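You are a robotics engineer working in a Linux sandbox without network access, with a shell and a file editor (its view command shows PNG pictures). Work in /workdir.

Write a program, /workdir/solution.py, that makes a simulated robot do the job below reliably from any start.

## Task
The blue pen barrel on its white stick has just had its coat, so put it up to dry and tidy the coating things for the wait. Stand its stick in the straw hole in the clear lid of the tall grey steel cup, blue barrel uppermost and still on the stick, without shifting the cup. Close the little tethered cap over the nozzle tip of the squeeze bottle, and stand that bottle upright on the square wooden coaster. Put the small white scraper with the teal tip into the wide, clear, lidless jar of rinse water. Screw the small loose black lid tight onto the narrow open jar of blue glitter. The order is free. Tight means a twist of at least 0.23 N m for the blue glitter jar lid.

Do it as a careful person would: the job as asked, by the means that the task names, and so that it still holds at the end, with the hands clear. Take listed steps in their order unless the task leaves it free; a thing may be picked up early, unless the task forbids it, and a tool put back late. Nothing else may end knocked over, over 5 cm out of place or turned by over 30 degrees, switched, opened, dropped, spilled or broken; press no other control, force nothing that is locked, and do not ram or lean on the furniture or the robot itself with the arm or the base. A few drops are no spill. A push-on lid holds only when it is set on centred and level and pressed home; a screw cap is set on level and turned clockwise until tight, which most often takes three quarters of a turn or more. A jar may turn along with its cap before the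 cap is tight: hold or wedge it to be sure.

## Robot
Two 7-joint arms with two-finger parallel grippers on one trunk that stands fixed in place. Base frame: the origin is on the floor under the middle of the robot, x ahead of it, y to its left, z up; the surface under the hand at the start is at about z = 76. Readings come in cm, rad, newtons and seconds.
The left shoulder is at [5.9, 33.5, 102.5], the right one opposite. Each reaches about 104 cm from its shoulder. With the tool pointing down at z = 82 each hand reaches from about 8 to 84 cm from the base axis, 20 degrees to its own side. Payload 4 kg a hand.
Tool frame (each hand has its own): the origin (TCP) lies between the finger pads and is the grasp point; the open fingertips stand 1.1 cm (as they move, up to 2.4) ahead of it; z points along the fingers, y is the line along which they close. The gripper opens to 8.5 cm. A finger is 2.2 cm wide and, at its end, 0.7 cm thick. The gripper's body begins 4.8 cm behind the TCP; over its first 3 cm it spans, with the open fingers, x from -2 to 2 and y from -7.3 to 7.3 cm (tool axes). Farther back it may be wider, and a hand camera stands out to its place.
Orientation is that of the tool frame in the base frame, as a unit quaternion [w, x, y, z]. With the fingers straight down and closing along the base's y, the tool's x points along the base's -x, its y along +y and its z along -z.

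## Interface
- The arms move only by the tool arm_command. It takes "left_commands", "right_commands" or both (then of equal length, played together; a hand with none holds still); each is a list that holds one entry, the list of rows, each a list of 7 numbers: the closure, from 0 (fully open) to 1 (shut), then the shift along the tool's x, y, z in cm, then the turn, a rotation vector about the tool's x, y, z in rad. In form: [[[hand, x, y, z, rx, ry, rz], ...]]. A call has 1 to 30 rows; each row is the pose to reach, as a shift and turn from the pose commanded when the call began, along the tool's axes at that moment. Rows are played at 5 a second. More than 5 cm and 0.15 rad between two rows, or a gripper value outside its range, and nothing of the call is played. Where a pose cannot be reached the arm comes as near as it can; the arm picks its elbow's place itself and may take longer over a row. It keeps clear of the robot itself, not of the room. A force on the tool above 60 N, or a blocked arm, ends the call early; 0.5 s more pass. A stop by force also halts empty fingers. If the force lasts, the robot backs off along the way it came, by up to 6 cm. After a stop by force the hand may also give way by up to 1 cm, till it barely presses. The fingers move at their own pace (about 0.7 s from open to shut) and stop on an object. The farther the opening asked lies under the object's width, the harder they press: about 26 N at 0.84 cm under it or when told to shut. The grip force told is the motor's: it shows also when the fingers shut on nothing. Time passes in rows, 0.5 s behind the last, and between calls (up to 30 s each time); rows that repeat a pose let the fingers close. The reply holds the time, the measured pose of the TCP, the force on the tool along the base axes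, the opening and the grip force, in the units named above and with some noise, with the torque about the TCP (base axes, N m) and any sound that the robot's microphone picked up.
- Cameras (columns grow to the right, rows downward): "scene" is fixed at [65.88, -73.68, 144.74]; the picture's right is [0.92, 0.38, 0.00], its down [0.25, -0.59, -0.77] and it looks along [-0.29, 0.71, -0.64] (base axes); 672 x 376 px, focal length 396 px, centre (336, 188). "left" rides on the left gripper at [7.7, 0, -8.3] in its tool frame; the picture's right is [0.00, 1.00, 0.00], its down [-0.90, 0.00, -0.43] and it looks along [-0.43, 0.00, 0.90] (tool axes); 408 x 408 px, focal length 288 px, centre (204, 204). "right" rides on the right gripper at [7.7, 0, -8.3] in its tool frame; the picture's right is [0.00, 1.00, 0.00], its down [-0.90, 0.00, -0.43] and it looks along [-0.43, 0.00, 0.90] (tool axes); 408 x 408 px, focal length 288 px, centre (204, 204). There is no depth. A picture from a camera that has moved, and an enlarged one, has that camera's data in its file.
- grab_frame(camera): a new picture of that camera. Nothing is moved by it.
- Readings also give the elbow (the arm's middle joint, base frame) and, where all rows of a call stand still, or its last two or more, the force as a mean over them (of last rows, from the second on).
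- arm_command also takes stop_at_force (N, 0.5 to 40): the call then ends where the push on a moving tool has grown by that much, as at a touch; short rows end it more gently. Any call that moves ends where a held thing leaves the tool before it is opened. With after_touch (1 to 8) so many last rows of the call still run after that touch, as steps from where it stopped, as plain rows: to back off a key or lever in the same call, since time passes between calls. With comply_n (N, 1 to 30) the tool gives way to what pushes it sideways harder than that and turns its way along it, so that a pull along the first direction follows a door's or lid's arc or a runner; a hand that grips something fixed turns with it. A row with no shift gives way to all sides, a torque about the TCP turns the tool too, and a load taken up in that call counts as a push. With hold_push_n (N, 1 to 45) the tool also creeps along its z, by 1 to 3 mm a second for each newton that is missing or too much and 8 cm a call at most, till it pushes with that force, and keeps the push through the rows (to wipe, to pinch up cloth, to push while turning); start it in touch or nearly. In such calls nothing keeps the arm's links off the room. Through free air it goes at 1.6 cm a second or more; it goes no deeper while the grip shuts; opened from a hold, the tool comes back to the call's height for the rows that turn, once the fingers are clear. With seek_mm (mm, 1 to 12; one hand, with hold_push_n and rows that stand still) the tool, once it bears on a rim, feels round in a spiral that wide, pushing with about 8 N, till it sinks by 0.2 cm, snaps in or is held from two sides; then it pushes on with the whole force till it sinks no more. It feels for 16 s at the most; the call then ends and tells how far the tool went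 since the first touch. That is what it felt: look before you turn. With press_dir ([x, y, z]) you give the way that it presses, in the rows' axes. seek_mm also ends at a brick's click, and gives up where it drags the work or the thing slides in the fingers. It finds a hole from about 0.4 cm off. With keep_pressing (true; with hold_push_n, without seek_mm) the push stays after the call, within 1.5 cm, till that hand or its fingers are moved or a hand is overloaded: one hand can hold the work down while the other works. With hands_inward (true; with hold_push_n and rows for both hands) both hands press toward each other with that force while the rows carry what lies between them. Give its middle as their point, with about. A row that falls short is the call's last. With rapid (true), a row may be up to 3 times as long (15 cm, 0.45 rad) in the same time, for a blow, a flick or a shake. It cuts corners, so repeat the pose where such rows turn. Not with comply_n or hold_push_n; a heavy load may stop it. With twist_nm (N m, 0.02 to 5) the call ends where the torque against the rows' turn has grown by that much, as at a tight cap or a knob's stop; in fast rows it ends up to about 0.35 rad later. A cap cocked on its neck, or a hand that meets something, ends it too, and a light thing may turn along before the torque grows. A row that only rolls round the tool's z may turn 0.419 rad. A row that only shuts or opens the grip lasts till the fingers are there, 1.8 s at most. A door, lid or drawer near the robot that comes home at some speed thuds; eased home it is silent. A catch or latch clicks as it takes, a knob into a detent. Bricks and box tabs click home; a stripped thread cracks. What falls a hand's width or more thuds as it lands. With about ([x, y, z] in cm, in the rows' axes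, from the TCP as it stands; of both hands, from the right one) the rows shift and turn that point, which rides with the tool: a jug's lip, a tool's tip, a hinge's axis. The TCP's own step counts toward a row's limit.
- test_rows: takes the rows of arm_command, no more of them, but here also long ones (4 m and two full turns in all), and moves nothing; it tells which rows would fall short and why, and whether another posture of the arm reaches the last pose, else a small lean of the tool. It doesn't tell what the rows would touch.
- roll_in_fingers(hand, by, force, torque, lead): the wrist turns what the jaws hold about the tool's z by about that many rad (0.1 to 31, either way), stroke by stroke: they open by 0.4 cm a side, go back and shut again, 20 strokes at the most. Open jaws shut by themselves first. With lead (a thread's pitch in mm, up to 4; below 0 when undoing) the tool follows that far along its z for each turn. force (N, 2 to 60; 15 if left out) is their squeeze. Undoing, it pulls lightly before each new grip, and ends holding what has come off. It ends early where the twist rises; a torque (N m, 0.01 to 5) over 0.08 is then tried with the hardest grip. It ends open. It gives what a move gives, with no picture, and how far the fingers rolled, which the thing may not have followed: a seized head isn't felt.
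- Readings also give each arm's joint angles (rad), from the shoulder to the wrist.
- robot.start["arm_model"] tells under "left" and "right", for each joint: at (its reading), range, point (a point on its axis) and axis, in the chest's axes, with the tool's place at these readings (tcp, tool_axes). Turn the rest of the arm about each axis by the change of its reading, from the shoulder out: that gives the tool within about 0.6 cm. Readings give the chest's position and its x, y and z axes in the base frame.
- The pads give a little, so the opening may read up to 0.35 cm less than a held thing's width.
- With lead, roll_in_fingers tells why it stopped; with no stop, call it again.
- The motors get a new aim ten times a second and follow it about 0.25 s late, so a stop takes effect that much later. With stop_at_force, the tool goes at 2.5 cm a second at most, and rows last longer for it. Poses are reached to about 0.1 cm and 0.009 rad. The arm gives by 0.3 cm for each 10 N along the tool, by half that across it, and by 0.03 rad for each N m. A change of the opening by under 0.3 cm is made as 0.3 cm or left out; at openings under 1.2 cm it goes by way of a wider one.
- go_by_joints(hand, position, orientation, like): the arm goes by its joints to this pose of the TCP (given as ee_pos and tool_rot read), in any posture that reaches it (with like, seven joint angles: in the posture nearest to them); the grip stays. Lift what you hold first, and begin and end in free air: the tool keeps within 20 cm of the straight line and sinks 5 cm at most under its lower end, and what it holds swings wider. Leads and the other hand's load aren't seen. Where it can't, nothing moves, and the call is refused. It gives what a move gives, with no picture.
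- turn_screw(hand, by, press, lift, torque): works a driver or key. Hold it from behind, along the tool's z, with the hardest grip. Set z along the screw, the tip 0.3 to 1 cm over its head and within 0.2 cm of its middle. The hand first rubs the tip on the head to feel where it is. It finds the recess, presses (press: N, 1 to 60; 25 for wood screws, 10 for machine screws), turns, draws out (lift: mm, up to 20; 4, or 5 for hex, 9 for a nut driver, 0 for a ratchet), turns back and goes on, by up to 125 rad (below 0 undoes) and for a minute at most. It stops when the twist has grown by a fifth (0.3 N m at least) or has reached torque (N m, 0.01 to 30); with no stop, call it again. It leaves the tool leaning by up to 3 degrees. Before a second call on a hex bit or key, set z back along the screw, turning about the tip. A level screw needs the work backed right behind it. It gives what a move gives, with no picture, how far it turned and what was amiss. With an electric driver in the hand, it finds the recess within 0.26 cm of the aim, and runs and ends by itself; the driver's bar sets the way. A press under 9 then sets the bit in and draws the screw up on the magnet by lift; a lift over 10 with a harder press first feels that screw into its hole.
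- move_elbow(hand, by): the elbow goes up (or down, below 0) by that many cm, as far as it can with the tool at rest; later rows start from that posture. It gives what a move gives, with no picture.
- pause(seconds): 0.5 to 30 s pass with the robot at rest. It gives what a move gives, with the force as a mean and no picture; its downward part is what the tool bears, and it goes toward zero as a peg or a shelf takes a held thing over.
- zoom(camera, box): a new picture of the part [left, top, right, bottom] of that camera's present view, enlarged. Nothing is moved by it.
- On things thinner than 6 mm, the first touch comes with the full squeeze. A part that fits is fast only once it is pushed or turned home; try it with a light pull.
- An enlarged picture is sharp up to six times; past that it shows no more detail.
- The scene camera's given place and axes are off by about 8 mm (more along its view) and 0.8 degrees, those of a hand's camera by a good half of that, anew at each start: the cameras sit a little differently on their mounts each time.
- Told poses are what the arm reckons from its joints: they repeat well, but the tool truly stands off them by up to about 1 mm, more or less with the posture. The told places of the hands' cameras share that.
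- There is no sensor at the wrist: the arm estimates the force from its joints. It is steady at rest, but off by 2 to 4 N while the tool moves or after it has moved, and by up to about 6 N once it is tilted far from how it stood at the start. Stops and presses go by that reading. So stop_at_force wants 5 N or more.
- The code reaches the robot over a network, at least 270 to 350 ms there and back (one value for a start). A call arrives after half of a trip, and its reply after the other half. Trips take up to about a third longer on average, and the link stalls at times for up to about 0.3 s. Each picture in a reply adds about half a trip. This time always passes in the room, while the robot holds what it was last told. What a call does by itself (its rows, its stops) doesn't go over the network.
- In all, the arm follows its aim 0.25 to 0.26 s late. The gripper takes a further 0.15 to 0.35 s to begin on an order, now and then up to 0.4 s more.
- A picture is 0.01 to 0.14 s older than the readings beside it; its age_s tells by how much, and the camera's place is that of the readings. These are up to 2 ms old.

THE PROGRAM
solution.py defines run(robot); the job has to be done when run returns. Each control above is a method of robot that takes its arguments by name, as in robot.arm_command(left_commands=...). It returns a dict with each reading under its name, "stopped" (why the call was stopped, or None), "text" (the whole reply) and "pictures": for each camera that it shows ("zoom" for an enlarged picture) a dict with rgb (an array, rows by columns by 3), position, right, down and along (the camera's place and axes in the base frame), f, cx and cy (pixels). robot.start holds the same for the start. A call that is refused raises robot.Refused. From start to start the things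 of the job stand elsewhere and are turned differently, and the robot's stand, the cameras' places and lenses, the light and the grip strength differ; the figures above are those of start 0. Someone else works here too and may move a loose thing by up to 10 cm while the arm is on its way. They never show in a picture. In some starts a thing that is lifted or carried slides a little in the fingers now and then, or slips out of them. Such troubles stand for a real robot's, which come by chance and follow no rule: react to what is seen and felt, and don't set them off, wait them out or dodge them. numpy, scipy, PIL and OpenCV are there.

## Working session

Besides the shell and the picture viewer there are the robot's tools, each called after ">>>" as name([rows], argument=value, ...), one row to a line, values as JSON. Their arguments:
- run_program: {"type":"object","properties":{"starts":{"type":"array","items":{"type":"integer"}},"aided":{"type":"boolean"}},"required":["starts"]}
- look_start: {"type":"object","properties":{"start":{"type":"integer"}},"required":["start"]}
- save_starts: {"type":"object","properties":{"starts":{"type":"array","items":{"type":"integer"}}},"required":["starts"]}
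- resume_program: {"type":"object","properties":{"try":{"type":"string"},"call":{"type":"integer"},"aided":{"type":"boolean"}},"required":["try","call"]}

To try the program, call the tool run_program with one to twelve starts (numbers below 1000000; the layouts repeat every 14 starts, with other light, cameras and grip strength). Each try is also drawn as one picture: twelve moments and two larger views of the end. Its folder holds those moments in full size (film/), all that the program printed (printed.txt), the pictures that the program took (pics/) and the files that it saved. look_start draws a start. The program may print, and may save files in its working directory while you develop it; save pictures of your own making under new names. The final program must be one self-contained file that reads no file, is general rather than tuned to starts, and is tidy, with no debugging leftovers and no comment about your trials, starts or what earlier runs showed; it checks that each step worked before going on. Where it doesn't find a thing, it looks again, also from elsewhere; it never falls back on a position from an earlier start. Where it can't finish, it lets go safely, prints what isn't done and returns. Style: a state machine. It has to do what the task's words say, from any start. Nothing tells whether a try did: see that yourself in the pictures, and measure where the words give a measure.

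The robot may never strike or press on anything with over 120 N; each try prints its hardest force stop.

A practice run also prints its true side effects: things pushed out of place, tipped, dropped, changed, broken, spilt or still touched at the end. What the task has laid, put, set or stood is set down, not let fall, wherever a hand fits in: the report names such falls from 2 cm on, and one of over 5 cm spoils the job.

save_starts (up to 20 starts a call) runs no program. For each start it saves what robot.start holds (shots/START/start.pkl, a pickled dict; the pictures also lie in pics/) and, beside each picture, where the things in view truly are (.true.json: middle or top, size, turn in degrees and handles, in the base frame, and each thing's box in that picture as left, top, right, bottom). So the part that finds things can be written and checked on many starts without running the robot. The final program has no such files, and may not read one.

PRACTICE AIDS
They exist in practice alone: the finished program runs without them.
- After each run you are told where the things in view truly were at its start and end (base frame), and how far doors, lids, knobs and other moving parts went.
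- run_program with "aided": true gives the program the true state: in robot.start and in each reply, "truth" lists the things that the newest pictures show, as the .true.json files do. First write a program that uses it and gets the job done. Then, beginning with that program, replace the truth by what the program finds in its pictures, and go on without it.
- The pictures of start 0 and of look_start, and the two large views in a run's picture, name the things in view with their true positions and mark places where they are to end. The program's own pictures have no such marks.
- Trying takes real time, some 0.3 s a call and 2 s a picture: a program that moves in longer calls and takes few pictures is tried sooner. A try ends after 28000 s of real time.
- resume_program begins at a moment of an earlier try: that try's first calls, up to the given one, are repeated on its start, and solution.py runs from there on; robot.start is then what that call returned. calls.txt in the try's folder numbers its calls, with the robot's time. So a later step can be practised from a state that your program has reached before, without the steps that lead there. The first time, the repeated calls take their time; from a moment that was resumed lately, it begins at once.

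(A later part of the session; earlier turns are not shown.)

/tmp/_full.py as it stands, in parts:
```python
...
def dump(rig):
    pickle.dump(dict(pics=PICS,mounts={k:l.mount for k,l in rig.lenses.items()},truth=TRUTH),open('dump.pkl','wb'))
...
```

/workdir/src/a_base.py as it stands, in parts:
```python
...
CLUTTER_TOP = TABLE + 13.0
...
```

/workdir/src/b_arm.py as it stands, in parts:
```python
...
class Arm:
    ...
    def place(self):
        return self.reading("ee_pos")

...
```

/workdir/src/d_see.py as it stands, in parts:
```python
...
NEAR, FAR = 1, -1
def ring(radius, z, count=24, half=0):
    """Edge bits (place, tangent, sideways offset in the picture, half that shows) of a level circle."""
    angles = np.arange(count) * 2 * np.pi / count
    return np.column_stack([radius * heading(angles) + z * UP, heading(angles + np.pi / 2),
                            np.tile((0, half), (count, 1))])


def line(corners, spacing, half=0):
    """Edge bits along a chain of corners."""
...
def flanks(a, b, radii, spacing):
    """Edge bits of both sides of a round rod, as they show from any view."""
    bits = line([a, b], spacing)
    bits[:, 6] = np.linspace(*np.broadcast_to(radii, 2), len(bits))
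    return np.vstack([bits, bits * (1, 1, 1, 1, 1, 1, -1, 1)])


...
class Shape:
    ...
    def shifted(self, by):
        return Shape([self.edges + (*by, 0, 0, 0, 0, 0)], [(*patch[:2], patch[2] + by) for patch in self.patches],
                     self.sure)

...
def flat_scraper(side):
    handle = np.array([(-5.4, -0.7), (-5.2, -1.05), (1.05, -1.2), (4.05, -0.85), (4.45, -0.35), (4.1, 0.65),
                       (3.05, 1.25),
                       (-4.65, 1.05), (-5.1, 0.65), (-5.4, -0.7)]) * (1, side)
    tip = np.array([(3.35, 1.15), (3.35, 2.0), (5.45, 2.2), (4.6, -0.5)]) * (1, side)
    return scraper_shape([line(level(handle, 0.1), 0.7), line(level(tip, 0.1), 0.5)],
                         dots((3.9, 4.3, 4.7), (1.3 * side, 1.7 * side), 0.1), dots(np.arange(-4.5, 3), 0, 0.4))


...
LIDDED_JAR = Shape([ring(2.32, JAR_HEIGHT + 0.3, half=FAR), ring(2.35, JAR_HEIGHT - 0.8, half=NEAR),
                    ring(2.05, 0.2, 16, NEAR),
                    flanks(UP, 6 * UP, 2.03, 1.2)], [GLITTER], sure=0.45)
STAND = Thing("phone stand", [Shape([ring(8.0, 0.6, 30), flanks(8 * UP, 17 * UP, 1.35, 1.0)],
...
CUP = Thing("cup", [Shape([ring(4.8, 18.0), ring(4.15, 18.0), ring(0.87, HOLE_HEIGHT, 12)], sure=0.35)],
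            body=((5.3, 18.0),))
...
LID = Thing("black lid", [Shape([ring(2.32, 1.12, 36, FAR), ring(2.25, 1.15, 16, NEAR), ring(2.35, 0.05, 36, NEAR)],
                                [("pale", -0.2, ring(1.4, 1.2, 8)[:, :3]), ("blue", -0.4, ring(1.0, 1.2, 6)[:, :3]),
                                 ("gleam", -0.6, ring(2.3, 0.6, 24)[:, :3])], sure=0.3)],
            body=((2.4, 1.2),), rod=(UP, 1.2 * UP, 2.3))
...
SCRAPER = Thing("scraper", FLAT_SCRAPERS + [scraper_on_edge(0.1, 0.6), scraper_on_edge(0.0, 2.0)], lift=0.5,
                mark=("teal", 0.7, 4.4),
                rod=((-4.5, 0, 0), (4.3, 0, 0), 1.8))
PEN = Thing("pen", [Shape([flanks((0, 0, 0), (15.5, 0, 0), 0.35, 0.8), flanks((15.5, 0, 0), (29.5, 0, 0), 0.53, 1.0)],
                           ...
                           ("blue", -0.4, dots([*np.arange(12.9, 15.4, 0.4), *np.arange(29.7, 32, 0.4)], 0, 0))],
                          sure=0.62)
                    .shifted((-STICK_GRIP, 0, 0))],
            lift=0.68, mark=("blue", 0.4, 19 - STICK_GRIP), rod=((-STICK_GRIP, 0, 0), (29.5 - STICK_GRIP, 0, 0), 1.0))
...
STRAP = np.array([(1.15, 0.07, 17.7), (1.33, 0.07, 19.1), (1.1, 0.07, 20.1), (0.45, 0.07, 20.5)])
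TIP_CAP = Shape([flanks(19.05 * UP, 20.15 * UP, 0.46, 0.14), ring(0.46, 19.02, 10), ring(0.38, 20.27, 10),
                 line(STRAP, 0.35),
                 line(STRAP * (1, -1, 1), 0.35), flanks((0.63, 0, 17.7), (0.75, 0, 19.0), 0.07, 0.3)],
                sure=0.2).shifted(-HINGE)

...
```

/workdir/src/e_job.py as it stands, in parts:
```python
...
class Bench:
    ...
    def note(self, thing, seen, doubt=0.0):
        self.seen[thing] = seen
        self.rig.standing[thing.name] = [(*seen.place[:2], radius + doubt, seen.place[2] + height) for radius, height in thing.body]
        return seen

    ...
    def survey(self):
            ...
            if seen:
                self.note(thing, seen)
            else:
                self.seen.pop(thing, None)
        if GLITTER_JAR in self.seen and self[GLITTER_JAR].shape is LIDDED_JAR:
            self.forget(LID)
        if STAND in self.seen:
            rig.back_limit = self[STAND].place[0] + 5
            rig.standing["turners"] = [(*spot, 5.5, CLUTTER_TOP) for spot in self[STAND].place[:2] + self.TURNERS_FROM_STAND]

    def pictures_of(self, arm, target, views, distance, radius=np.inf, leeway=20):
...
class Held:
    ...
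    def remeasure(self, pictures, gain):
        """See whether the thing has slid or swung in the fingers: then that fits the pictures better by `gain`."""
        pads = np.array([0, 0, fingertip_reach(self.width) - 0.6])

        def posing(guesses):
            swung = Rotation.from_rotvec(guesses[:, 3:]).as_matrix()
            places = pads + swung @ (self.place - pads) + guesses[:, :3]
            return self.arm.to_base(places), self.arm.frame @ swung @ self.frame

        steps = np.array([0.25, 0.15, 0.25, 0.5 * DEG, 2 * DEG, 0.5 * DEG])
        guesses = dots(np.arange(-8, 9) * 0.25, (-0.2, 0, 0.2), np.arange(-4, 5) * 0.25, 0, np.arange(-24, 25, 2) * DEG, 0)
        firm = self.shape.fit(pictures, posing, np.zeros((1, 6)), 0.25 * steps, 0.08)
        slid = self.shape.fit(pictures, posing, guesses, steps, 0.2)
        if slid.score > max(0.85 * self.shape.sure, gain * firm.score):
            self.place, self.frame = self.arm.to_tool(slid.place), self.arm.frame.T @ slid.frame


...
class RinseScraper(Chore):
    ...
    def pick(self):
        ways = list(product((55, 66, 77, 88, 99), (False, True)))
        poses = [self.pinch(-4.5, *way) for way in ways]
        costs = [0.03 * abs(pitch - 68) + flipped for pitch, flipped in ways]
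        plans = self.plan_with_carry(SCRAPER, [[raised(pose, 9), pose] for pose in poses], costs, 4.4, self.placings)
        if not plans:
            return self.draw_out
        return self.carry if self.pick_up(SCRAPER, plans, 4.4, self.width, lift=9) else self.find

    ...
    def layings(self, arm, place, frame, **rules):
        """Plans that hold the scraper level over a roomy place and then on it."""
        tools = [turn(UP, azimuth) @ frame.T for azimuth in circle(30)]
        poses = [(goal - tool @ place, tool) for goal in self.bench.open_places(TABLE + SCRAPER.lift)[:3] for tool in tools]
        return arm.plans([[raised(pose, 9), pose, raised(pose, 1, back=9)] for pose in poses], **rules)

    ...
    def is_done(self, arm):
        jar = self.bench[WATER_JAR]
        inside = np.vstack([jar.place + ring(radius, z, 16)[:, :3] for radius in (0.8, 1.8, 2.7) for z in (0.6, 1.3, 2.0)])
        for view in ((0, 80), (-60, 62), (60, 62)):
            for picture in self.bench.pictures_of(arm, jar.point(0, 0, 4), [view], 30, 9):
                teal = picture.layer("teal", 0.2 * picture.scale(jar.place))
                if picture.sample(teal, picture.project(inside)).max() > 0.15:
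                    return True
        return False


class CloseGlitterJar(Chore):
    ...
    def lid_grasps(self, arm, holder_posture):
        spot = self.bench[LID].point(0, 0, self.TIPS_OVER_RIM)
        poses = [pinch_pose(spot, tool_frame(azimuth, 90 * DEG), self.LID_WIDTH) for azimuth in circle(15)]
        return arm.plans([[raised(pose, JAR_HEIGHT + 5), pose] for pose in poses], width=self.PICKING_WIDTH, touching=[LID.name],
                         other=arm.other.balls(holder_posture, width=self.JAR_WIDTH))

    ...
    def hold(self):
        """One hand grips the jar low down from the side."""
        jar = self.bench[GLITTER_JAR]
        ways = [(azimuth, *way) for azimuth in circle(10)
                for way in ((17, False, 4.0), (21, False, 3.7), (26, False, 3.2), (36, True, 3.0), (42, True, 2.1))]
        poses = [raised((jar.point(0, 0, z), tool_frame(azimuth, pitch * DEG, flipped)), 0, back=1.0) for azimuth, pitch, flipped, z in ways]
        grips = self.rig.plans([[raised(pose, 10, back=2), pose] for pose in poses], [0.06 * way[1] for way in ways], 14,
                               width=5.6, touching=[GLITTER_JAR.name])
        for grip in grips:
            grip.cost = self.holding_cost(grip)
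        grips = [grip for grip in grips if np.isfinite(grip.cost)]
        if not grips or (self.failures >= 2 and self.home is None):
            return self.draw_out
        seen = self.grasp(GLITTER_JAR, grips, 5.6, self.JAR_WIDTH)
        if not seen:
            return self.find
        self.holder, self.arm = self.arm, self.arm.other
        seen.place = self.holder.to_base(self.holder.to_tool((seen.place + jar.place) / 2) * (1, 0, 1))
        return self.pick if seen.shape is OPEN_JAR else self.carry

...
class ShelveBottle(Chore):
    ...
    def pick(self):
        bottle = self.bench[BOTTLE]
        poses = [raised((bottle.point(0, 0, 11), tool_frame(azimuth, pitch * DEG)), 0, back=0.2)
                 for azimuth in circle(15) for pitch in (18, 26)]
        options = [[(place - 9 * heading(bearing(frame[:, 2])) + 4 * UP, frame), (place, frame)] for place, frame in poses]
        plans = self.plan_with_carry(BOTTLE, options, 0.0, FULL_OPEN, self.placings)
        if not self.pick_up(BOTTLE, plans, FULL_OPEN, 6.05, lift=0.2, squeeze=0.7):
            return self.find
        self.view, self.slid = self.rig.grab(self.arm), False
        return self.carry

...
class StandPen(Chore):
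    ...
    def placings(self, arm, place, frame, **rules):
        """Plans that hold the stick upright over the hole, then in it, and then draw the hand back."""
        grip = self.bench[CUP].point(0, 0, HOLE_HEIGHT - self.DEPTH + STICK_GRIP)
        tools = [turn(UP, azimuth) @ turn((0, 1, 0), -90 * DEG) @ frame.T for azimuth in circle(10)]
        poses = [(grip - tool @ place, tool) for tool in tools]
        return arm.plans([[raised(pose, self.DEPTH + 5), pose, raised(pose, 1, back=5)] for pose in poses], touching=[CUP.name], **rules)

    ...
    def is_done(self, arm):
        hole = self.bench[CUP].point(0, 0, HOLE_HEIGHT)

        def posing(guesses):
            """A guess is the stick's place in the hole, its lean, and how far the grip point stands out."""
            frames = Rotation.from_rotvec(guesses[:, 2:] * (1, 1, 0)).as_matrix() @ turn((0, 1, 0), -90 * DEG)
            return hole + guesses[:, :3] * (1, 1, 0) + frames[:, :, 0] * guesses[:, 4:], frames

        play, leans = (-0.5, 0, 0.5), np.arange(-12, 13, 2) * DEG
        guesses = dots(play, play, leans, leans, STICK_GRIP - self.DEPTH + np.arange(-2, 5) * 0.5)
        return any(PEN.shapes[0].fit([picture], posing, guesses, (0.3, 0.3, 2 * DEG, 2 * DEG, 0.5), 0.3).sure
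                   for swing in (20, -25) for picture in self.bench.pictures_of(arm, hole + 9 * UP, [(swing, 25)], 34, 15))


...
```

```bash
cd /workdir; cp -r src /tmp/src019; cat > /tmp/f.py <<'E'
def sub(f, a, b):
    s = open(f).read()
    assert s.count(a) == 1, (f, a, s.count(a))
    open(f, "w").write(s.replace(a, b))
J = "src/e_job.py"; D = "src/d_see.py"
sub(J, "seen.place[2] + height) for radius, height in thing.body]", "seen.place[2] + height)\n" + " " * 41 + "for radius, height in thing.body]")
sub(J, "(*spot, 5.5, CLUTTER_TOP) for spot in", "(*spot, 5.5, CLUTTER_TOP)\n" + " " * 39 + "for spot in")
sub(J, "np.arange(-4, 5) * 0.25, 0, np.arange(-24", "np.arange(-4, 5) * 0.25,\n" + " " * 23 + "0, np.arange(-24")
sub(J, "poses = [(goal - tool @ place, tool) for goal", "poses = [(goal - tool @ place, tool)\n" + " " * 17 + "for goal")
sub(J, "ring(radius, z, 16)[:, :3] for radius", "ring(radius, z, 16)[:, :3]\n" + " " * 28 + "for radius")
sub(J, "width=self.PICKING_WIDTH, touching=[LID.name],\n                         other=", "width=self.PICKING_WIDTH,\n                         touching=[LID.name], other=")
sub(J, "0, back=1.0) for azimuth, pitch, flipped, z in ways]", "0, back=1.0)\n                 for azimuth, pitch, flipped, z in ways]")
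sub(J, "[0.06 * way[1] for way in ways], 14,\n                               width", "[0.06 * way[1] for way in ways],\n                               14, width")
sub(J, "(place, frame)] for place, frame in poses]", "(place, frame)]\n                   for place, frame in poses]")
sub(J, "for pose in poses], touching=[CUP.name], **rules)", "for pose in poses],\n                         touching=[CUP.name], **rules)")
sub(J, "for swing in (20, -25) for picture", "for swing in (20, -25)\n                   for picture")
sub(D, "(3.05, 1.25),\n                       (-4.65", "(3.05, 1.25), (-4.65")
sub(D, "ring(2.05, 0.2, 16, NEAR),\n                    flanks", "ring(2.05, 0.2, 16, NEAR), flanks")
sub(D, 'mark=("teal", 0.7, 4.4),\n                rod', 'mark=("teal", 0.7, 4.4), rod')
sub(D, "line(STRAP, 0.35),\n                 line(STRAP * (1, -1, 1), 0.35), flanks((0.63, 0, 17.7), (0.75, 0, 19.0), 0.07, 0.3)],\n                sure=0.2)",
    "line(STRAP, 0.35), line(STRAP * (1, -1, 1), 0.35),\n                 flanks((0.63, 0, 17.7), (0.75, 0, 19.0), 0.07, 0.3)], sure=0.2)")
sub(D, "sure=0.62)\n                    .shifted(", "sure=0.62).shifted(")
E
python3 /tmp/f.py; awk 'length>120 {print FILENAME": "FNR": "length}' src/*.py
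python3 - <<'E'
import ast, glob, re, collections
a = "".join(open(f).read() for f in sorted(glob.glob("/workdir/src/*.py")))
b = "".join(open(f).read() for f in sorted(glob.glob("/tmp/src019/*.py")))
print("same AST", ast.dump(ast.parse(a)) == ast.dump(ast.parse(b)))
words = collections.Counter(re.findall(r"[A-Za-z_]\w*", a))
t = ast.parse(a)
for n in ast.walk(t):
    names = []
    if isinstance(n, (ast.FunctionDef, ast.ClassDef)): names = [n.name]
    if isinstance(n, ast.Name) and isinstance(n.ctx, ast.Store): names = [n.id]
    if isinstance(n, ast.Attribute) and isinstance(n.ctx, ast.Store): names = [n.attr]
    if isinstance(n, ast.alias): names = [n.asname or n.name]
    for x in names:
        if words[x] < 2: print("unused", x)
E
for f in a_base b_arm c_cam d_see e_job; do python3 - <<E
import ast, difflib
a = ast.unparse(ast.parse(open("/tmp/src018/$f.py").read())).splitlines()
b = ast.unparse(ast.parse(open("/workdir/src/$f.py").read())).splitlines()
for l in difflib.unified_diff(a, b, lineterm="", n=0):
    if not l.startswith(("@@", "---", "+++")): print(l[:220])
E
done
```

```text
same AST True
unused __getitem__
-from scipy import ndimage
-    knuckle, crank = (np.array([0, half + 2.1, tip - 5.2, 1.4]), np.array([0, 5.0 + 0.1 * width, -6.3 - 0.27 * width, 1.3]))
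+    knuckle = np.array([0, half + 2.1, tip - 5.2, 1.4])
+    crank = np.array([0, 5.0 + 0.1 * width, -6.3 - 0.27 * width, 1.3])
-        """For each posture: its clearance, its height over the clutter, and how far a load is inside the bench's edge."""
+        """For each posture: clearance, height over the clutter, and how far a load is inside the bench's edge."""
-            count = int(max(1, np.ceil(np.linalg.norm(next_place - place) / step), np.ceil(np.linalg.norm(twist) / swing)))
+            count = int(np.ceil(max(1, np.linalg.norm(next_place - place) / step, np.linalg.norm(twist) / swing)))
-        likeness = cv2.matchTemplate(detail(later, 110 + 2 * reach, 56 + 2 * reach), detail(self, 110, 56), cv2.TM_CCOEFF_NORMED)
-        _, best, _, corner = cv2.minMaxLoc(likeness)
+        patch, window = (detail(self, 110, 56), detail(later, 110 + 2 * reach, 56 + 2 * reach))
+        _, best, _, corner = cv2.minMaxLoc(cv2.matchTemplate(window, patch, cv2.TM_CCOEFF_NORMED))
-        return [picture.on_level(dots, TABLE + guess[6])[:, :2] for picture, dots in zip(pictures, specks)]
+        return [picture.on_level(pixels, TABLE + guess[6])[:, :2] for picture, pixels in zip(pictures, specks)]
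-        """A list with the picture from about the wished view, the more `unlike` earlier pictures the better; or an empty one."""
+        """A list with a picture from about the wished view, and `unlike` earlier ones; empty if out of reach."""
-                gap = np.minimum(gap, np.maximum(np.linalg.norm(lines[..., :2] - (x, y), axis=2) - radius, lines[..., 2] - top))
+                beside = np.linalg.norm(lines[..., :2] - (x, y), axis=2) - radius
+                gap = np.minimum(gap, np.maximum(beside, lines[..., 2] - top))
-        return (bottle.place + turned.apply(HINGE), (turned * Rotation.from_rotvec(guesses[:, 1:] * (0, 1, 0))).as_matrix())
+        opened = Rotation.from_rotvec(guesses[:, 1:] * (0, 1, 0))
+        return (bottle.place + turned.apply(HINGE), (turned * opened).as_matrix())
-                for x, y, azimuth, dip in self.VIEWS + min(self.surveys, 1) * rng.uniform(-1, 1, (4, 4)) * (5, 7, 15, 5):
-                    own += rig.look(arm, np.array([x, y * arm.sign, TABLE]), azimuth * arm.sign * DEG, dip * DEG, 48, leeway=40)
+                change = min(self.surveys, 1) * rng.uniform(-1, 1, (4, 4)) * (5, 7, 15, 5)
+                for x, y, azimuth, dip in self.VIEWS + change:
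+                    target = np.array([x, y * arm.sign, TABLE])
+                    own += rig.look(arm, target, azimuth * arm.sign * DEG, dip * DEG, 48, leeway=40)
-            pictures += self.rig.look(arm, target, straight + arm.sign * swing * DEG, dip * DEG, distance, radius, leeway, pictures)
+            azimuth = straight + arm.sign * swing * DEG
+            pictures += self.rig.look(arm, target, azimuth, dip * DEG, distance, radius, leeway, pictures)
+        focus, dip = (last.point(0, 0, 0.6 * thing.height), 72 - 1.2 * thing.height)
-            pictures += self.pictures_of(arm, last.point(0, 0, 0.6 * thing.height), [(swing, 72 - 1.2 * thing.height)], distance)
+            pictures += self.pictures_of(arm, focus, [(swing, dip)], distance)
-            return (self.arm.to_base(pads + swung @ (self.place - pads) + guesses[:, :3]), self.arm.frame @ swung @ self.frame)
+            places = pads + swung @ (self.place - pads) + guesses[:, :3]
+            return (self.arm.to_base(places), self.arm.frame @ swung @ self.frame)
-                for onward in placings(arm, place, frame, start=plan.postures[0], load=thing.balls(place, frame), **scene)[:1]:
+                load = thing.balls(place, frame)
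+                for onward in placings(arm, place, frame, start=plan.postures[0], load=load, **scene)[:1]:
-        """Go in by one of the plans and grip, looking on the way; the thing's sighting, or None if it was no longer there."""
+        """Go in by one of the plans and grip, looking on the way; the thing's sighting, or None if it was gone."""
-        plans = goals and self.plan_with_carry(thing, [[raised(pose, 4, back=6), pose] for pose in grasps], 0.0, opening, glides)
+        options = [[raised(pose, 4, back=6), pose] for pose in grasps]
+        plans = goals and self.plan_with_carry(thing, options, 0.0, opening, glides)
-            arm.ease(*cheapest(glides(arm, arm.held.place, arm.held.frame, margin=0.0), f'move the {thing.name}').poses[1:-1])
+            plan = cheapest(glides(arm, arm.held.place, arm.held.frame, margin=0.0), f'move the {thing.name}')
+            arm.ease(*plan.poses[1:-1])
-        return at_height(self.bench[GLITTER_JAR].place, self.SEATED + self.TIPS_OVER_RIM + fingertip_reach(self.LID_WIDTH))
+        z = self.SEATED + self.TIPS_OVER_RIM + fingertip_reach(self.LID_WIDTH)
+        return at_height(self.bench[GLITTER_JAR].place, z)
-        """There is no room for both hands: bring the lid into the open if it is hemmed in or in the way, else the jar."""
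+        """No room for both hands: bring the lid into the open if it is hemmed in or in the way, else the jar."""
-        if jar.shape is OPEN_JAR and (not any((places and self.lid_grasps(arm, arm.other.parked_posture) for arm in self.rig.arms))):
-            grasps = [pinch_pose(self.bench[LID].point(0, 0, self.TIPS_OVER_RIM), tool_frame(azimuth, pitch * DEG), self.LID_WIDTH) for azimuth, pitch in product(circle(20), (50, 70))]
+        lid_is_handy = (places and self.lid_grasps(arm, arm.other.parked_posture) for arm in self.rig.arms)
+        if jar.shape is OPEN_JAR and (not any(lid_is_handy)):
+            spot = self.bench[LID].point(0, 0, self.TIPS_OVER_RIM)
+            grasps = [pinch_pose(spot, tool_frame(azimuth, pitch * DEG), self.LID_WIDTH) for azimuth, pitch in product(circle(20), (50, 70))]
-        seen = GLITTER_JAR.find(self.bench.pictures_of(arm, jar.point(0, 0, 4), [(0, 50)], 30, 10, leeway=50), jar.place, 1.5)
+        pictures = self.bench.pictures_of(arm, jar.point(0, 0, 4), [(0, 50)], 30, 10, leeway=50)
+        seen = GLITTER_JAR.find(pictures, jar.place, 1.5)
-        return self.glides(BOTTLE, [self.bench[COASTER].place], (0, -20, 20, -40, 40), self.LIFT, arm, place, frame, **rules)
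+        goals, swings = ([self.bench[COASTER].place], (0, -20, 20, -40, 40))
+        return self.glides(BOTTLE, goals, swings, self.LIFT, arm, place, frame, **rules)
-        """How far the bottle may have sunk since the last look, to judge by the ribs of its top in the hand's own pictures."""
+        """How far the bottle may have sunk since the hand's last look at the ribs of its top."""
+        """Set the held thing down where it was taken or, if no way leads there, gently on what is below."""
-        if apart(arm.place, arm.held.taken_at) > 1 and (not arm.fly(arm.held.lifted_posture)):
-            raise Trouble(f'no way to take the {arm.held.thing.name} back')
+        if not arm.other.way_out:
+            arm.other.park()
+        if apart(arm.place, arm.held.taken_at) > 1:
+            arm.fly(arm.held.lifted_posture)
```

```bash
cd /workdir; nproc; (timeout 550 python3 dev/mockfull.py 0 1 2 3 4 5 6 > /tmp/m1.txt 2>&1 &  timeout 550 python3 dev/mockfull.py 7 8 9 10 11 12 13 > /tmp/m2.txt 2>&1; wait); cut -c1-200 /tmp/m1.txt /tmp/m2.txt | tail -60
```

```text
2
Done: stand the squeeze bottle on the coaster
Done: stand the pen's stick in the straw hole of the cup
clock 534.9 calls 241 pics 70
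cpu 15
--- start 7
Done: put the scraper into the jar of rinse water
Done: screw the black lid tight onto the glitter jar
Done: close the tip cap of the squeeze bottle
Done: stand the squeeze bottle on the coaster
Done: stand the pen's stick in the straw hole of the cup
clock 496.8 calls 231 pics 67
cpu 13
--- start 8
Done: put the scraper into the jar of rinse water
Done: screw the black lid tight onto the glitter jar
Done: close the tip cap of the squeeze bottle
Done: stand the squeeze bottle on the coaster
Done: stand the pen's stick in the straw hole of the cup
clock 510.0 calls 230 pics 67
cpu 14
--- start 9
Done: put the scraper into the jar of rinse water
Done: screw the black lid tight onto the glitter jar
Done: close the tip cap of the squeeze bottle
Done: stand the squeeze bottle on the coaster
Done: stand the pen's stick in the straw hole of the cup
clock 575.5 calls 261 pics 74
cpu 19
--- start 10
Done: put the scraper into the jar of rinse water
Done: screw the black lid tight onto the glitter jar
Done: close the tip cap of the squeeze bottle
Done: stand the squeeze bottle on the coaster
Done: stand the pen's stick in the straw hole of the cup
clock 484.4 calls 227 pics 67
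cpu 17
--- start 11
Done: put the scraper into the jar of rinse water
Done: screw the black lid tight onto the glitter jar
Done: close the tip cap of the squeeze bottle
Done: stand the squeeze bottle on the coaster
Done: stand the pen's stick in the straw hole of the cup
clock 557.8 calls 257 pics 74
cpu 18
--- start 12
Done: put the scraper into the jar of rinse water
Done: screw the black lid tight onto the glitter jar
Done: close the tip cap of the squeeze bottle
Done: stand the squeeze bottle on the coaster
Done: stand the pen's stick in the straw hole of the cup
clock 485.6 calls 223 pics 67
cpu 19
--- start 13
Done: put the scraper into the jar of rinse water
Done: screw the black lid tight onto the glitter jar
Done: close the tip cap of the squeeze bottle
Done: stand the squeeze bottle on the coaster
Done: stand the pen's stick in the straw hole of the cup
clock 550.6 calls 255 pics 74
cpu 19
```

```bash
cd /workdir; cat /tmp/m1.txt /tmp/m2.txt | grep -c "^Done"; grep -iE "trouble|NOT DONE|Error|Traceback" /tmp/m1.txt /tmp/m2.txt; cat src/*.py > solution.py; python3 -c "import ast;ast.parse(open('solution.py').read())"; wc -l solution.py; md5sum solution.py; grep -nE "open\(|truth|imwrite|\.save|print\(|sleep" solution.py
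```

```text
70
1922 solution.py
2fb11dab9a9ef01a552c33f52bdc8037  solution.py
1864:                print(f"Trouble in '{state.__name__}' ({self.chore.goal}): {trouble}")
1918:            print(f"{'Done' if chore.done else 'NOT DONE'}: {chore.goal}")
```

>>> run_program(starts=[55,56,57,58,59,60,61,62,63,64,65,66], aided=false)

```text
start 55: the program ran to its end; ended at 640 s after 257 calls; force stops 0; side effects: none; picture: runs/019_start55/film.png
truly, at the start (base frame, cm): bottle tip cap middle [79.3, 4.2, 94.4], turned to 72.0 degrees (shut 0.0, open 100.0); squeeze bottle middle [76.9, 5.5, 84.2], turned 166.0 degrees; wooden coaster middle [68.7, -6.4, 76.5], turned 15.0 degrees; silicone scraper middle [50.9, 1.3, 76.5], turned 34.0 degrees; rinse water jar middle [37.4, 25.1, 80.5], turned 92.0 degrees; blue glitter jar middle [36.8, -16.6, 79.7], turned 9.0 degrees; pen stick middle [60.0, -33.2, 76.7], turned 127.0 degrees; clear cup lid middle [48.0, -14.6, 93.2], turned -90.0 degrees; crumpled paper scrap middle [44.9, -16.0, 89.0], turned -7.0 degrees; crumpled paper scrap middle [46.8, -18.0, 88.6], turned -119.0 degrees; crumpled paper scrap middle [46.8, -12.4, 89.1], turned 116.0 degrees; crumpled paper scrap middle [45.5, -17.0, 87.6], turned -124.0 degrees; crumpled paper scrap middle [49.3, -17.9, 88.7], turned -26.0 degrees; crumpled paper scrap middle [49.3, -12.1, 88.7], turned -142.0 degrees; crumpled paper scrap middle [50.2, -17.3, 87.2], turned 175.0 degrees; crumpled paper scrap middle [50.3, -12.7, 87.3], turned 159.0 degrees
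truly, at the end (base frame, cm): bottle tip cap middle [69.0, -6.7, 96.2], turned to -0.0 degrees (shut 0.0, open 100.0); squeeze bottle middle [68.8, -6.4, 85.0], turned 146.0 degrees; wooden coaster middle [68.7, -6.4, 76.5], turned 16.0 degrees; silicone scraper middle [38.0, 25.2, 81.4], turned -104.0 degrees; rinse water jar middle [37.4, 25.1, 80.5], turned 92.0 degrees; blue glitter jar middle [36.7, -16.2, 79.7], turned 8.0 degrees; pen stick middle [48.3, -15.1, 93.3], turned -161.0 degrees; top-coated pen barrel middle [48.8, -15.2, 106.3], turned -161.0 degrees; left turner arm middle [60.2, -47.1, 85.8], turned to 0.0 degrees (shut 0.0, open 360.0); tumbler middle [62.0, -61.9, 85.8], turned -83.0 degrees; crumpled paper scrap middle [46.8, -18.0, 88.6], turned -115.0 degrees; crumpled paper scrap middle [44.9, -16.1, 89.1], turned -6.0 degrees; clear cup lid middle [48.0, -14.6, 93.2], turned -90.0 degrees; crumpled paper scrap middle [45.5, -17.0, 87.7], turned -120.0 degrees; crumpled paper scrap middle [49.3, -18.0, 88.7], turned -29.0 degrees; crumpled paper scrap middle [48.1, -18.2, 87.3], turned 108.0 degrees
truly, parts that move: bottle tip cap turns from 0 (shut) to 100 (open) degrees: 72 at the start, -0 to 72 on the way, -0 at the end; left turner arm turns from 0 (shut) to 360 (open) degrees: 0 at the start, 0 to 0 on the way, 0 at the end; heat gun button slides from 0 (shut) to 2 (open) mm: -0 at the start, -0 to -0 on the way, -0 at the end; stand pole slides from 0 (shut) to 130 (open) mm: 0.1 at the start, 0.1 to 0.1 on the way, 0.1 at the end; stand twist clutch turns from 0 (shut) to 90 (open) degrees: 0 at the start, 0 to 0 on the way, 0 at the end; phone holder turns from 0 (shut) to 80 (open) degrees: 0 at the start, 0 to 0 on the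 way, 0 at the end; phone holder jaw slides from 0 (shut) to 28 (open) mm: -0 at the start, -0 to -0 on the way, -0 at the end; right turner arm turns from 0 (shut) to 360 (open) degrees: -0 at the start, -0 to -0 on the way, -0 at the end
Done: put the scraper into the jar of rinse water
Done: screw the black lid tight onto the glitter jar
Done: close the tip cap of the squeeze bottle
Done: stand the squeeze bottle on the coaster
Done: stand the pen's stick in the straw hole of the cup

start 56: the program ran to its end; ended at 808 s after 302 calls; force stops 0; side effects: none; picture: runs/019_start56/film.png
truly, at the start (base frame, cm): bottle tip cap middle [60.4, -3.1, 94.4], turned to 72.0 degrees (shut 0.0, open 100.0); squeeze bottle middle [59.0, -5.4, 84.2], turned -107.0 degrees; wooden coaster middle [70.9, 13.1, 76.5], turned 70.0 degrees; silicone scraper middle [24.2, -12.6, 76.5], turned 53.0 degrees; rinse water jar middle [29.5, 31.0, 80.5], turned -160.0 degrees; blue glitter jar middle [37.7, 14.6, 79.7], turned 123.0 degrees; pen stick middle [55.0, -28.2, 76.7], turned 127.0 degrees; drying cup straw hole top [43.0, -10.0, 83.9], turned -90.0 degrees; clear cup lid middle [43.0, -9.6, 93.2], turned -90.0 degrees; crumpled paper scrap middle [39.9, -11.0, 89.0], turned -7.0 degrees; crumpled paper scrap middle [40.2, -8.9, 89.0], turned -51.0 degrees; crumpled paper scrap middle [41.8, -7.4, 89.1], turned 116.0 degrees; crumpled paper scrap middle [41.8, -13.0, 88.6], turned -119.0 degrees; crumpled paper scrap middle [44.3, -12.9, 88.7], turned -26.0 degrees; crumpled paper scrap middle [44.3, -7.1, 88.7], turned -142.0 degrees; crumpled paper scrap middle [43.1, -13.2, 87.3], turned 100.0 degrees
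truly, at the end (base frame, cm): bottle tip cap middle [71.2, 13.6, 96.2], turned to -0.0 degrees (shut 0.0, open 100.0); squeeze bottle middle [71.0, 13.2, 85.0], turned -102.0 degrees; wooden coaster middle [70.9, 13.1, 76.5], turned 70.0 degrees; silicone scraper middle [29.6, 31.1, 81.3], turned -23.0 degrees; rinse water jar middle [29.5, 31.0, 80.5], turned -160.0 degrees; blue glitter jar middle [37.7, 14.7, 79.7], turned 123.0 degrees; pen stick middle [43.3, -10.1, 93.3], turned -150.0 degrees; tumbler middle [57.0, -56.9, 85.8], turned -83.0 degrees; left turner arm middle [55.2, -42.1, 85.8], turned to 0.0 degrees (shut 0.0, open 360.0); top-coated pen barrel middle [43.5, -10.4, 106.3], turned -150.0 degrees; right turner arm middle [64.9, -55.9, 85.8], turned to -0.0 degrees (shut 0.0, open 360.0)
truly, parts that move: bottle tip cap turns from 0 (shut) to 100 (open) degrees: 72 at the start, 0 to 72 on the way, -0 at the end; left turner arm turns from 0 (shut) to 360 (open) degrees: 0 at the start, 0 to 0 on the way, 0 at the end; right turner arm turns from 0 (shut) to 360 (open) degrees: -0 at the start, -0 to -0 on the way, -0 at the end; stand pole slides from 0 (shut) to 130 (open) mm: 0.1 at the start, 0.1 to 0.1 on the way, 0.1 at the end; stand twist clutch turns from 0 (shut) to 90 (open) degrees: 0 at the start, 0 to 0 on the way, 0 at the end; phone holder turns from 0 (shut) to 80 (open) degrees: 0 at the start, 0 to 0 on the way, 0 at the end; heat gun button slides from 0 (shut) to 2 (open) mm: -0 at the start, -0 to -0 on the way, -0 at the end; phone holder jaw slides from 0 (shut) to 28 (open) mm: -0 at the start, -0 to -0 on the way, -0 at the end
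Trouble in 'carry' (put the scraper into the jar of rinse water): the left arm was stopped: stopped (left hand): the held thing left the tool; the commanded pose is now the measured one
Done: put the scraper into the jar of rinse water
Done: screw the black lid tight onto the glitter jar
Done: close the tip cap of the squeeze bottle
Done: stand the squeeze bottle on the coaster
Done: stand the pen's stick in the straw hole of the cup

start 57: the program ran to its end; ended at 695 s after 268 calls; force stops 0; side effects: none; picture: runs/019_start57/film.png
truly, at the start (base frame, cm): bottle tip cap middle [60.6, -9.3, 94.4], turned to 72.0 degrees (shut 0.0, open 100.0); squeeze bottle middle [58.4, -7.7, 84.2], turned 158.0 degrees; wooden coaster middle [60.3, 11.5, 76.5], turned -13.0 degrees; silicone scraper middle [27.7, 15.1, 76.5], turned -177.0 degrees; rinse water jar middle [32.9, 29.1, 80.5], turned 158.0 degrees; blue glitter jar middle [41.8, 31.4, 79.7], turned -148.0 degrees; pen stick middle [55.0, -28.2, 76.7], turned 127.0 degrees; tumbler middle [57.0, -56.9, 85.8], turned -83.0 degrees; blue glitter jar lid middle [44.0, 20.0, 76.6], turned -90.0 degrees; left turner arm middle [55.2, -42.1, 85.8], turned to 0.0 degrees (shut 0.0, open 360.0); clear cup lid middle [43.0, -9.6, 93.2], turned -90.0 degrees; tile coaster middle [54.5, 28.5, 76.4], turned -86.0 degrees; nozzle cap middle [58.4, -7.7, 93.5], turned 158.0 degrees; crumpled paper scrap middle [39.9, -11.0, 89.0], turned -7.0 degrees; right turner arm middle [64.9, -55.9, 85.8], turned to -0.0 degrees (shut 0.0, open 360.0); crumpled paper scrap middle [41.8, -13.0, 88.6], turned -119.0 degrees
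truly, at the end (base frame, cm): bottle tip cap middle [60.8, 11.9, 96.2], turned to -0.0 degrees (shut 0.0, open 100.0); squeeze bottle middle [60.4, 11.9, 85.0], turned -162.0 degrees; wooden coaster middle [60.3, 11.5, 76.5], turned -13.0 degrees; silicone scraper middle [33.0, 29.2, 81.2], turned -53.0 degrees; rinse water jar middle [32.9, 29.1, 80.5], turned 158.0 degrees; blue glitter jar middle [41.7, 30.9, 79.7], turned -147.0 degrees; pen stick middle [42.9, -9.9, 93.3], turned -150.0 degrees; blue glitter jar lid middle [41.7, 30.9, 83.1], turned 18.0 degrees; tumbler middle [57.0, -56.9, 85.8], turned -83.0 degrees; left turner arm middle [55.2, -42.1, 85.8], turned to 0.0 degrees (shut 0.0, open 360.0); top-coated pen barrel middle [42.9, -9.9, 106.3], turned -150.0 degrees; right turner arm middle [64.9, -55.9, 85.8], turned to -0.0 degrees (shut 0.0, open 360.0)
truly, parts that move: bottle tip cap turns from 0 (shut) to 100 (open) degrees: 72 at the start, 0 to 72 on the way, -0 at the end; left turner arm turns from 0 (shut) to 360 (open) degrees: 0 at the start, 0 to 0 on the way, 0 at the end; right turner arm turns from 0 (shut) to 360 (open) degrees: -0 at the start, -0 to -0 on the way, -0 at the end; stand pole slides from 0 (shut) to 130 (open) mm: 0.1 at the start, 0.1 to 0.1 on the way, 0.1 at the end; stand twist clutch turns from 0 (shut) to 90 (open) degrees: 0 at the start, 0 to 0 on the way, 0 at the end; heat gun button slides from 0 (shut) to 2 (open) mm: -0 at the start, -0 to -0 on the way, -0 at the end
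Done: put the scraper into the jar of rinse water
Done: screw the black lid tight onto the glitter jar
Done: close the tip cap of the squeeze bottle
Done: stand the squeeze bottle on the coaster
Done: stand the pen's stick in the straw hole of the cup

start 58: the program ran to its end; ended at 719 s after 274 calls; force stops 0; side effects: none; picture: runs/019_start58/film.png
truly, at the start (base frame, cm): bottle tip cap middle [63.8, -0.1, 94.4], turned to 72.0 degrees (shut 0.0, open 100.0); squeeze bottle middle [65.3, -2.4, 84.2], turned -43.0 degrees; wooden coaster middle [69.4, 16.0, 76.5], turned 76.0 degrees; silicone scraper middle [34.5, -8.3, 76.5], turned 80.0 degrees; rinse water jar middle [29.3, 41.1, 80.5], turned 136.0 degrees; blue glitter jar middle [46.1, 10.9, 79.7], turned 143.0 degrees; pen stick middle [60.0, -23.2, 76.7], turned 127.0 degrees; drying cup straw hole top [48.0, -5.0, 83.9], turned -90.0 degrees; clear cup lid middle [48.0, -4.6, 93.2], turned -90.0 degrees; crumpled paper scrap middle [44.9, -6.0, 89.0], turned -7.0 degrees; crumpled paper scrap middle [46.8, -8.0, 88.6], turned -119.0 degrees; crumpled paper scrap middle [49.3, -7.9, 88.7], turned -26.0 degrees; crumpled paper scrap middle [45.2, -3.9, 89.0], turned -51.0 degrees; crumpled paper scrap middle [45.6, -7.0, 87.6], turned -124.0 degrees; crumpled paper scrap middle [46.8, -2.4, 89.1], turned 116.0 degrees; crumpled paper scrap middle [50.2, -7.3, 87.2], turned 175.0 degrees
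truly, at the end (base frame, cm): bottle tip cap middle [68.9, 16.4, 96.2], turned to -0.0 degrees (shut 0.0, open 100.0); squeeze bottle middle [69.2, 16.3, 85.0], turned -3.0 degrees; wooden coaster middle [69.4, 16.0, 76.5], turned 76.0 degrees; silicone scraper middle [29.0, 41.2, 81.1], turned -45.0 degrees; rinse water jar middle [29.3, 41.1, 80.5], turned 136.0 degrees; blue glitter jar middle [46.1, 10.8, 79.7], turned 139.0 degrees; pen stick middle [48.1, -5.1, 93.3], turned -165.0 degrees; tumbler middle [62.0, -51.9, 85.8], turned -83.0 degrees; left turner arm middle [60.2, -37.1, 85.8], turned to 0.0 degrees (shut 0.0, open 360.0)
truly, parts that move: bottle tip cap turns from 0 (shut) to 100 (open) degrees: 72 at the start, 0 to 72 on the way, -0 at the end; left turner arm turns from 0 (shut) to 360 (open) degrees: 0 at the start, 0 to 0 on the way, 0 at the end; stand pole slides from 0 (shut) to 130 (open) mm: 0.1 at the start, 0.1 to 0.1 on the way, 0.1 at the end; stand twist clutch turns from 0 (shut) to 90 (open) degrees: 0 at the start, 0 to 0 on the way, 0 at the end; heat gun button slides from 0 (shut) to 2 (open) mm: -0 at the start, -0 to -0 on the way, -0 at the end; right turner arm turns from 0 (shut) to 360 (open) degrees: -0 at the start, -0 to -0 on the way, -0 at the end
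Trouble in 'carry' (put the scraper into the jar of rinse water): the left arm was stopped: stopped (left hand): the held thing left the tool; the commanded pose is now the measured one
Done: put the scraper into the jar of rinse water
Done: screw the black lid tight onto the glitter jar
Done: close the tip cap of the squeeze bottle
Done: stand the squeeze bottle on the coaster
Done: stand the pen's stick in the straw hole of the cup

start 59: the program ran to its end; ended at 705 s after 267 calls; force stops 0; side effects: none; picture: runs/019_start59/film.png
truly, at the start (base frame, cm): bottle tip cap middle [67.6, -11.7, 94.4], turned to 72.0 degrees (shut 0.0, open 100.0); squeeze bottle middle [69.8, -10.1, 84.2], turned 49.0 degrees; wooden coaster middle [66.1, 9.1, 76.5], turned 97.0 degrees; silicone scraper middle [31.3, 8.0, 76.5], turned 26.0 degrees; rinse water jar middle [22.7, 31.3, 80.5], turned 179.0 degrees; blue glitter jar middle [34.3, -9.8, 79.7], turned -91.0 degrees; pen stick middle [55.0, -28.2, 76.7], turned 127.0 degrees; drying cup straw hole top [43.0, -10.0, 83.9], turned -90.0 degrees; clear cup lid middle [43.0, -9.6, 93.2], turned -90.0 degrees; crumpled paper scrap middle [41.8, -13.0, 88.6], turned -119.0 degrees; crumpled paper scrap middle [44.3, -12.9, 88.7], turned -26.0 degrees; crumpled paper scrap middle [39.9, -11.0, 89.0], turned -7.0 degrees; crumpled paper scrap middle [40.2, -8.9, 89.0], turned -51.0 degrees; crumpled paper scrap middle [45.2, -12.3, 87.2], turned 175.0 degrees; crumpled paper scrap middle [41.8, -7.4, 89.1], turned 116.0 degrees; crumpled paper scrap middle [44.3, -7.1, 88.7], turned -142.0 degrees
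truly, at the end (base frame, cm): bottle tip cap middle [66.0, 8.8, 96.2], turned to -0.0 degrees (shut 0.0, open 100.0); squeeze bottle middle [66.3, 9.0, 85.0], turned 50.0 degrees; wooden coaster middle [66.1, 9.1, 76.5], turned 97.0 degrees; silicone scraper middle [22.9, 31.6, 81.3], turned -61.0 degrees; rinse water jar middle [22.7, 31.3, 80.5], turned 179.0 degrees; blue glitter jar middle [33.9, -7.7, 79.7], turned -96.0 degrees; pen stick middle [43.0, -10.0, 93.3], turned -150.0 degrees; tumbler middle [57.0, -56.9, 85.8], turned -83.0 degrees; left turner arm middle [55.2, -42.1, 85.8], turned to 0.0 degrees (shut 0.0, open 360.0); top-coated pen barrel middle [43.0, -10.0, 106.3], turned -150.0 degrees; right turner arm middle [64.9, -55.9, 85.8], turned to -0.0 degrees (shut 0.0, open 360.0)
truly, parts that move: bottle tip cap turns from 0 (shut) to 100 (open) degrees: 72 at the start, -0 to 72 on the way, -0 at the end; left turner arm turns from 0 (shut) to 360 (open) degrees: 0 at the start, 0 to 0 on the way, 0 at the end; stand twist clutch turns from 0 (shut) to 90 (open) degrees: 0 at the start, 0 to 0 on the way, 0 at the end; stand pole slides from 0 (shut) to 130 (open) mm: 0.1 at the start, 0.1 to 0.1 on the way, 0.1 at the end; phone holder turns from 0 (shut) to 80 (open) degrees: 0 at the start, 0 to 0 on the way, 0 at the end; phone holder jaw slides from 0 (shut) to 28 (open) mm: -0 at the start, -0 to -0 on the way, -0 at the end; heat gun button slides from 0 (shut) to 2 (open) mm: -0 at the start, -0 to -0 on the way, -0 at the end; right turner arm turns from 0 (shut) to 360 (open) degrees: -0 at the start, -0 to -0 on the way, -0 at the end
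Done: put the scraper into the jar of rinse water
Done: screw the black lid tight onto the glitter jar
Done: close the tip cap of the squeeze bottle
Done: stand the squeeze bottle on the coaster
Done: stand the pen's stick in the straw hole of the cup

start 60: the program ran to its end; ended at 634 s after 242 calls; force stops 0; side effects: none; picture: runs/019_start60/film.png
truly, at the start (base frame, cm): bottle tip cap middle [75.2, 15.5, 94.4], turned to 72.0 degrees (shut 0.0, open 100.0); squeeze bottle middle [74.0, 13.1, 84.2], turned -103.0 degrees; wooden coaster middle [61.5, -4.9, 76.5], turned 125.0 degrees; silicone scraper middle [44.7, 10.7, 76.5], turned 18.0 degrees; rinse water jar middle [41.5, 37.0, 80.5], turned 159.0 degrees; blue glitter jar middle [30.6, 0.9, 79.7], turned -167.0 degrees; pen stick middle [55.0, -28.2, 76.7], turned 127.0 degrees; clear cup lid middle [43.0, -9.6, 93.2], turned -90.0 degrees; crumpled paper scrap middle [44.3, -12.9, 88.7], turned -26.0 degrees; crumpled paper scrap middle [39.9, -11.0, 89.0], turned -7.0 degrees; crumpled paper scrap middle [41.8, -7.4, 89.1], turned 116.0 degrees; crumpled paper scrap middle [41.8, -13.0, 88.6], turned -119.0 degrees; crumpled paper scrap middle [40.2, -8.9, 89.0], turned -51.0 degrees; crumpled paper scrap middle [44.3, -7.1, 88.7], turned -142.0 degrees; crumpled paper scrap middle [40.5, -12.0, 87.6], turned -124.0 degrees; crumpled paper scrap middle [43.1, -13.2, 87.3], turned 100.0 degrees
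truly, at the end (base frame, cm): bottle tip cap middle [61.8, -4.9, 96.2], turned to -0.0 degrees (shut 0.0, open 100.0); squeeze bottle middle [61.5, -5.1, 85.0], turned -143.0 degrees; wooden coaster middle [61.5, -4.9, 76.5], turned 125.0 degrees; silicone scraper middle [41.4, 37.0, 81.3], turned 142.0 degrees; rinse water jar middle [41.5, 37.0, 80.5], turned 159.0 degrees; blue glitter jar middle [30.6, 0.9, 79.7], turned -169.0 degrees; pen stick middle [43.2, -10.1, 93.3], turned -151.0 degrees; tumbler middle [57.0, -56.9, 85.8], turned -83.0 degrees; left turner arm middle [55.2, -42.1, 85.8], turned to 0.0 degrees (shut 0.0, open 360.0); top-coated pen barrel middle [43.3, -10.1, 106.3], turned -151.0 degrees; right turner arm middle [64.9, -55.9, 85.8], turned to -0.0 degrees (shut 0.0, open 360.0)
truly, parts that move: bottle tip cap turns from 0 (shut) to 100 (open) degrees: 72 at the start, -0 to 72 on the way, -0 at the end; left turner arm turns from 0 (shut) to 360 (open) degrees: 0 at the start, 0 to 0 on the way, 0 at the end; right turner arm turns from 0 (shut) to 360 (open) degrees: -0 at the start, -0 to -0 on the way, -0 at the end; scale tare button slides from 0 (shut) to 2 (open) mm: -0 at the start, -0 to -0 on the way, -0 at the end; phone holder turns from 0 (shut) to 80 (open) degrees: 0 at the start, 0 to 0 on the way, 0 at the end; stand pole slides from 0 (shut) to 130 (open) mm: 0.1 at the start, 0.1 to 0.1 on the way, 0.1 at the end; phone holder jaw slides from 0 (shut) to 28 (open) mm: -0 at the start, -0 to -0 on the way, -0 at the end; heat gun button slides from 0 (shut) to 2 (open) mm: -0 at the start, -0 to -0 on the way, -0 at the end
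Done: put the scraper into the jar of rinse water
Done: screw the black lid tight onto the glitter jar
Done: close the tip cap of the squeeze bottle
Done: stand the squeeze bottle on the coaster
Done: stand the pen's stick in the straw hole of the cup

start 61: the program ran to its end; ended at 604 s after 229 calls; force stops 0; side effects: none; picture: runs/019_start61/film.png
truly, at the start (base frame, cm): bottle tip cap middle [65.1, -5.4, 94.4], turned to 72.0 degrees (shut 0.0, open 100.0); squeeze bottle middle [63.6, -7.7, 84.2], turned -110.0 degrees; wooden coaster middle [63.9, 12.1, 76.5], turned -21.0 degrees; silicone scraper middle [42.2, 10.3, 76.5], turned 78.0 degrees; rinse water jar middle [28.2, 42.2, 80.5], turned -27.0 degrees; blue glitter jar middle [30.2, -6.2, 79.7], turned -164.0 degrees; pen stick middle [55.0, -28.2, 76.7], turned 127.0 degrees; clear cup lid middle [43.0, -9.6, 93.2], turned -90.0 degrees; crumpled paper scrap middle [40.2, -8.9, 89.0], turned -51.0 degrees; crumpled paper scrap middle [41.8, -13.0, 88.6], turned -119.0 degrees; crumpled paper scrap middle [41.8, -7.4, 89.1], turned 116.0 degrees; crumpled paper scrap middle [44.3, -12.9, 88.7], turned -26.0 degrees; crumpled paper scrap middle [44.3, -7.1, 88.7], turned -142.0 degrees; crumpled paper scrap middle [43.1, -13.2, 87.3], turned 100.0 degrees; crumpled paper scrap middle [42.8, -6.8, 87.6], turned 100.0 degrees; crumpled paper scrap middle [45.2, -12.3, 87.2], turned 175.0 degrees
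truly, at the end (base frame, cm): bottle tip cap middle [64.1, 12.5, 96.2], turned to -0.0 degrees (shut 0.0, open 100.0); squeeze bottle middle [64.0, 12.1, 85.0], turned -89.0 degrees; wooden coaster middle [63.9, 12.1, 76.5], turned -21.0 degrees; silicone scraper middle [28.4, 42.5, 81.3], turned -40.0 degrees; rinse water jar middle [28.2, 42.2, 80.5], turned -27.0 degrees; blue glitter jar middle [30.1, -6.2, 79.7], turned -166.0 degrees; pen stick middle [43.1, -10.3, 93.3], turned -152.0 degrees; tumbler middle [57.0, -56.9, 85.8], turned -83.0 degrees; left turner arm middle [55.2, -42.1, 85.8], turned to 0.0 degrees (shut 0.0, open 360.0); top-coated pen barrel middle [43.2, -10.8, 106.3], turned -152.0 degrees; right turner arm middle [64.9, -55.9, 85.8], turned to -0.0 degrees (shut 0.0, open 360.0)
truly, parts that move: bottle tip cap turns from 0 (shut) to 100 (open) degrees: 72 at the start, 0 to 72 on the way, -0 at the end; left turner arm turns from 0 (shut) to 360 (open) degrees: 0 at the start, 0 to 0 on the way, 0 at the end; right turner arm turns from 0 (shut) to 360 (open) degrees: -0 at the start, -0 to -0 on the way, -0 at the end; scale tare button slides from 0 (shut) to 2 (open) mm: -0 at the start, -0 to -0 on the way, -0 at the end; stand pole slides from 0 (shut) to 130 (open) mm: 0.1 at the start, 0.1 to 0.1 on the way, 0.1 at the end; stand twist clutch turns from 0 (shut) to 90 (open) degrees: 0 at the start, 0 to 0 on the way, 0 at the end; phone holder turns from 0 (shut) to 80 (open) degrees: 0 at the start, 0 to 0 on the way, 0 at the end; heat gun button slides from 0 (shut) to 2 (open) mm: -0 at the start, -0 to -0 on the way, -0 at the end
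Done: put the scraper into the jar of rinse water
Done: screw the black lid tight onto the glitter jar
Done: close the tip cap of the squeeze bottle
Done: stand the squeeze bottle on the coaster
Done: stand the pen's stick in the straw hole of the cup

start 62: the program ran to its end; ended at 650 s after 249 calls; force stops 0; side effects: none; picture: runs/019_start62/film.png
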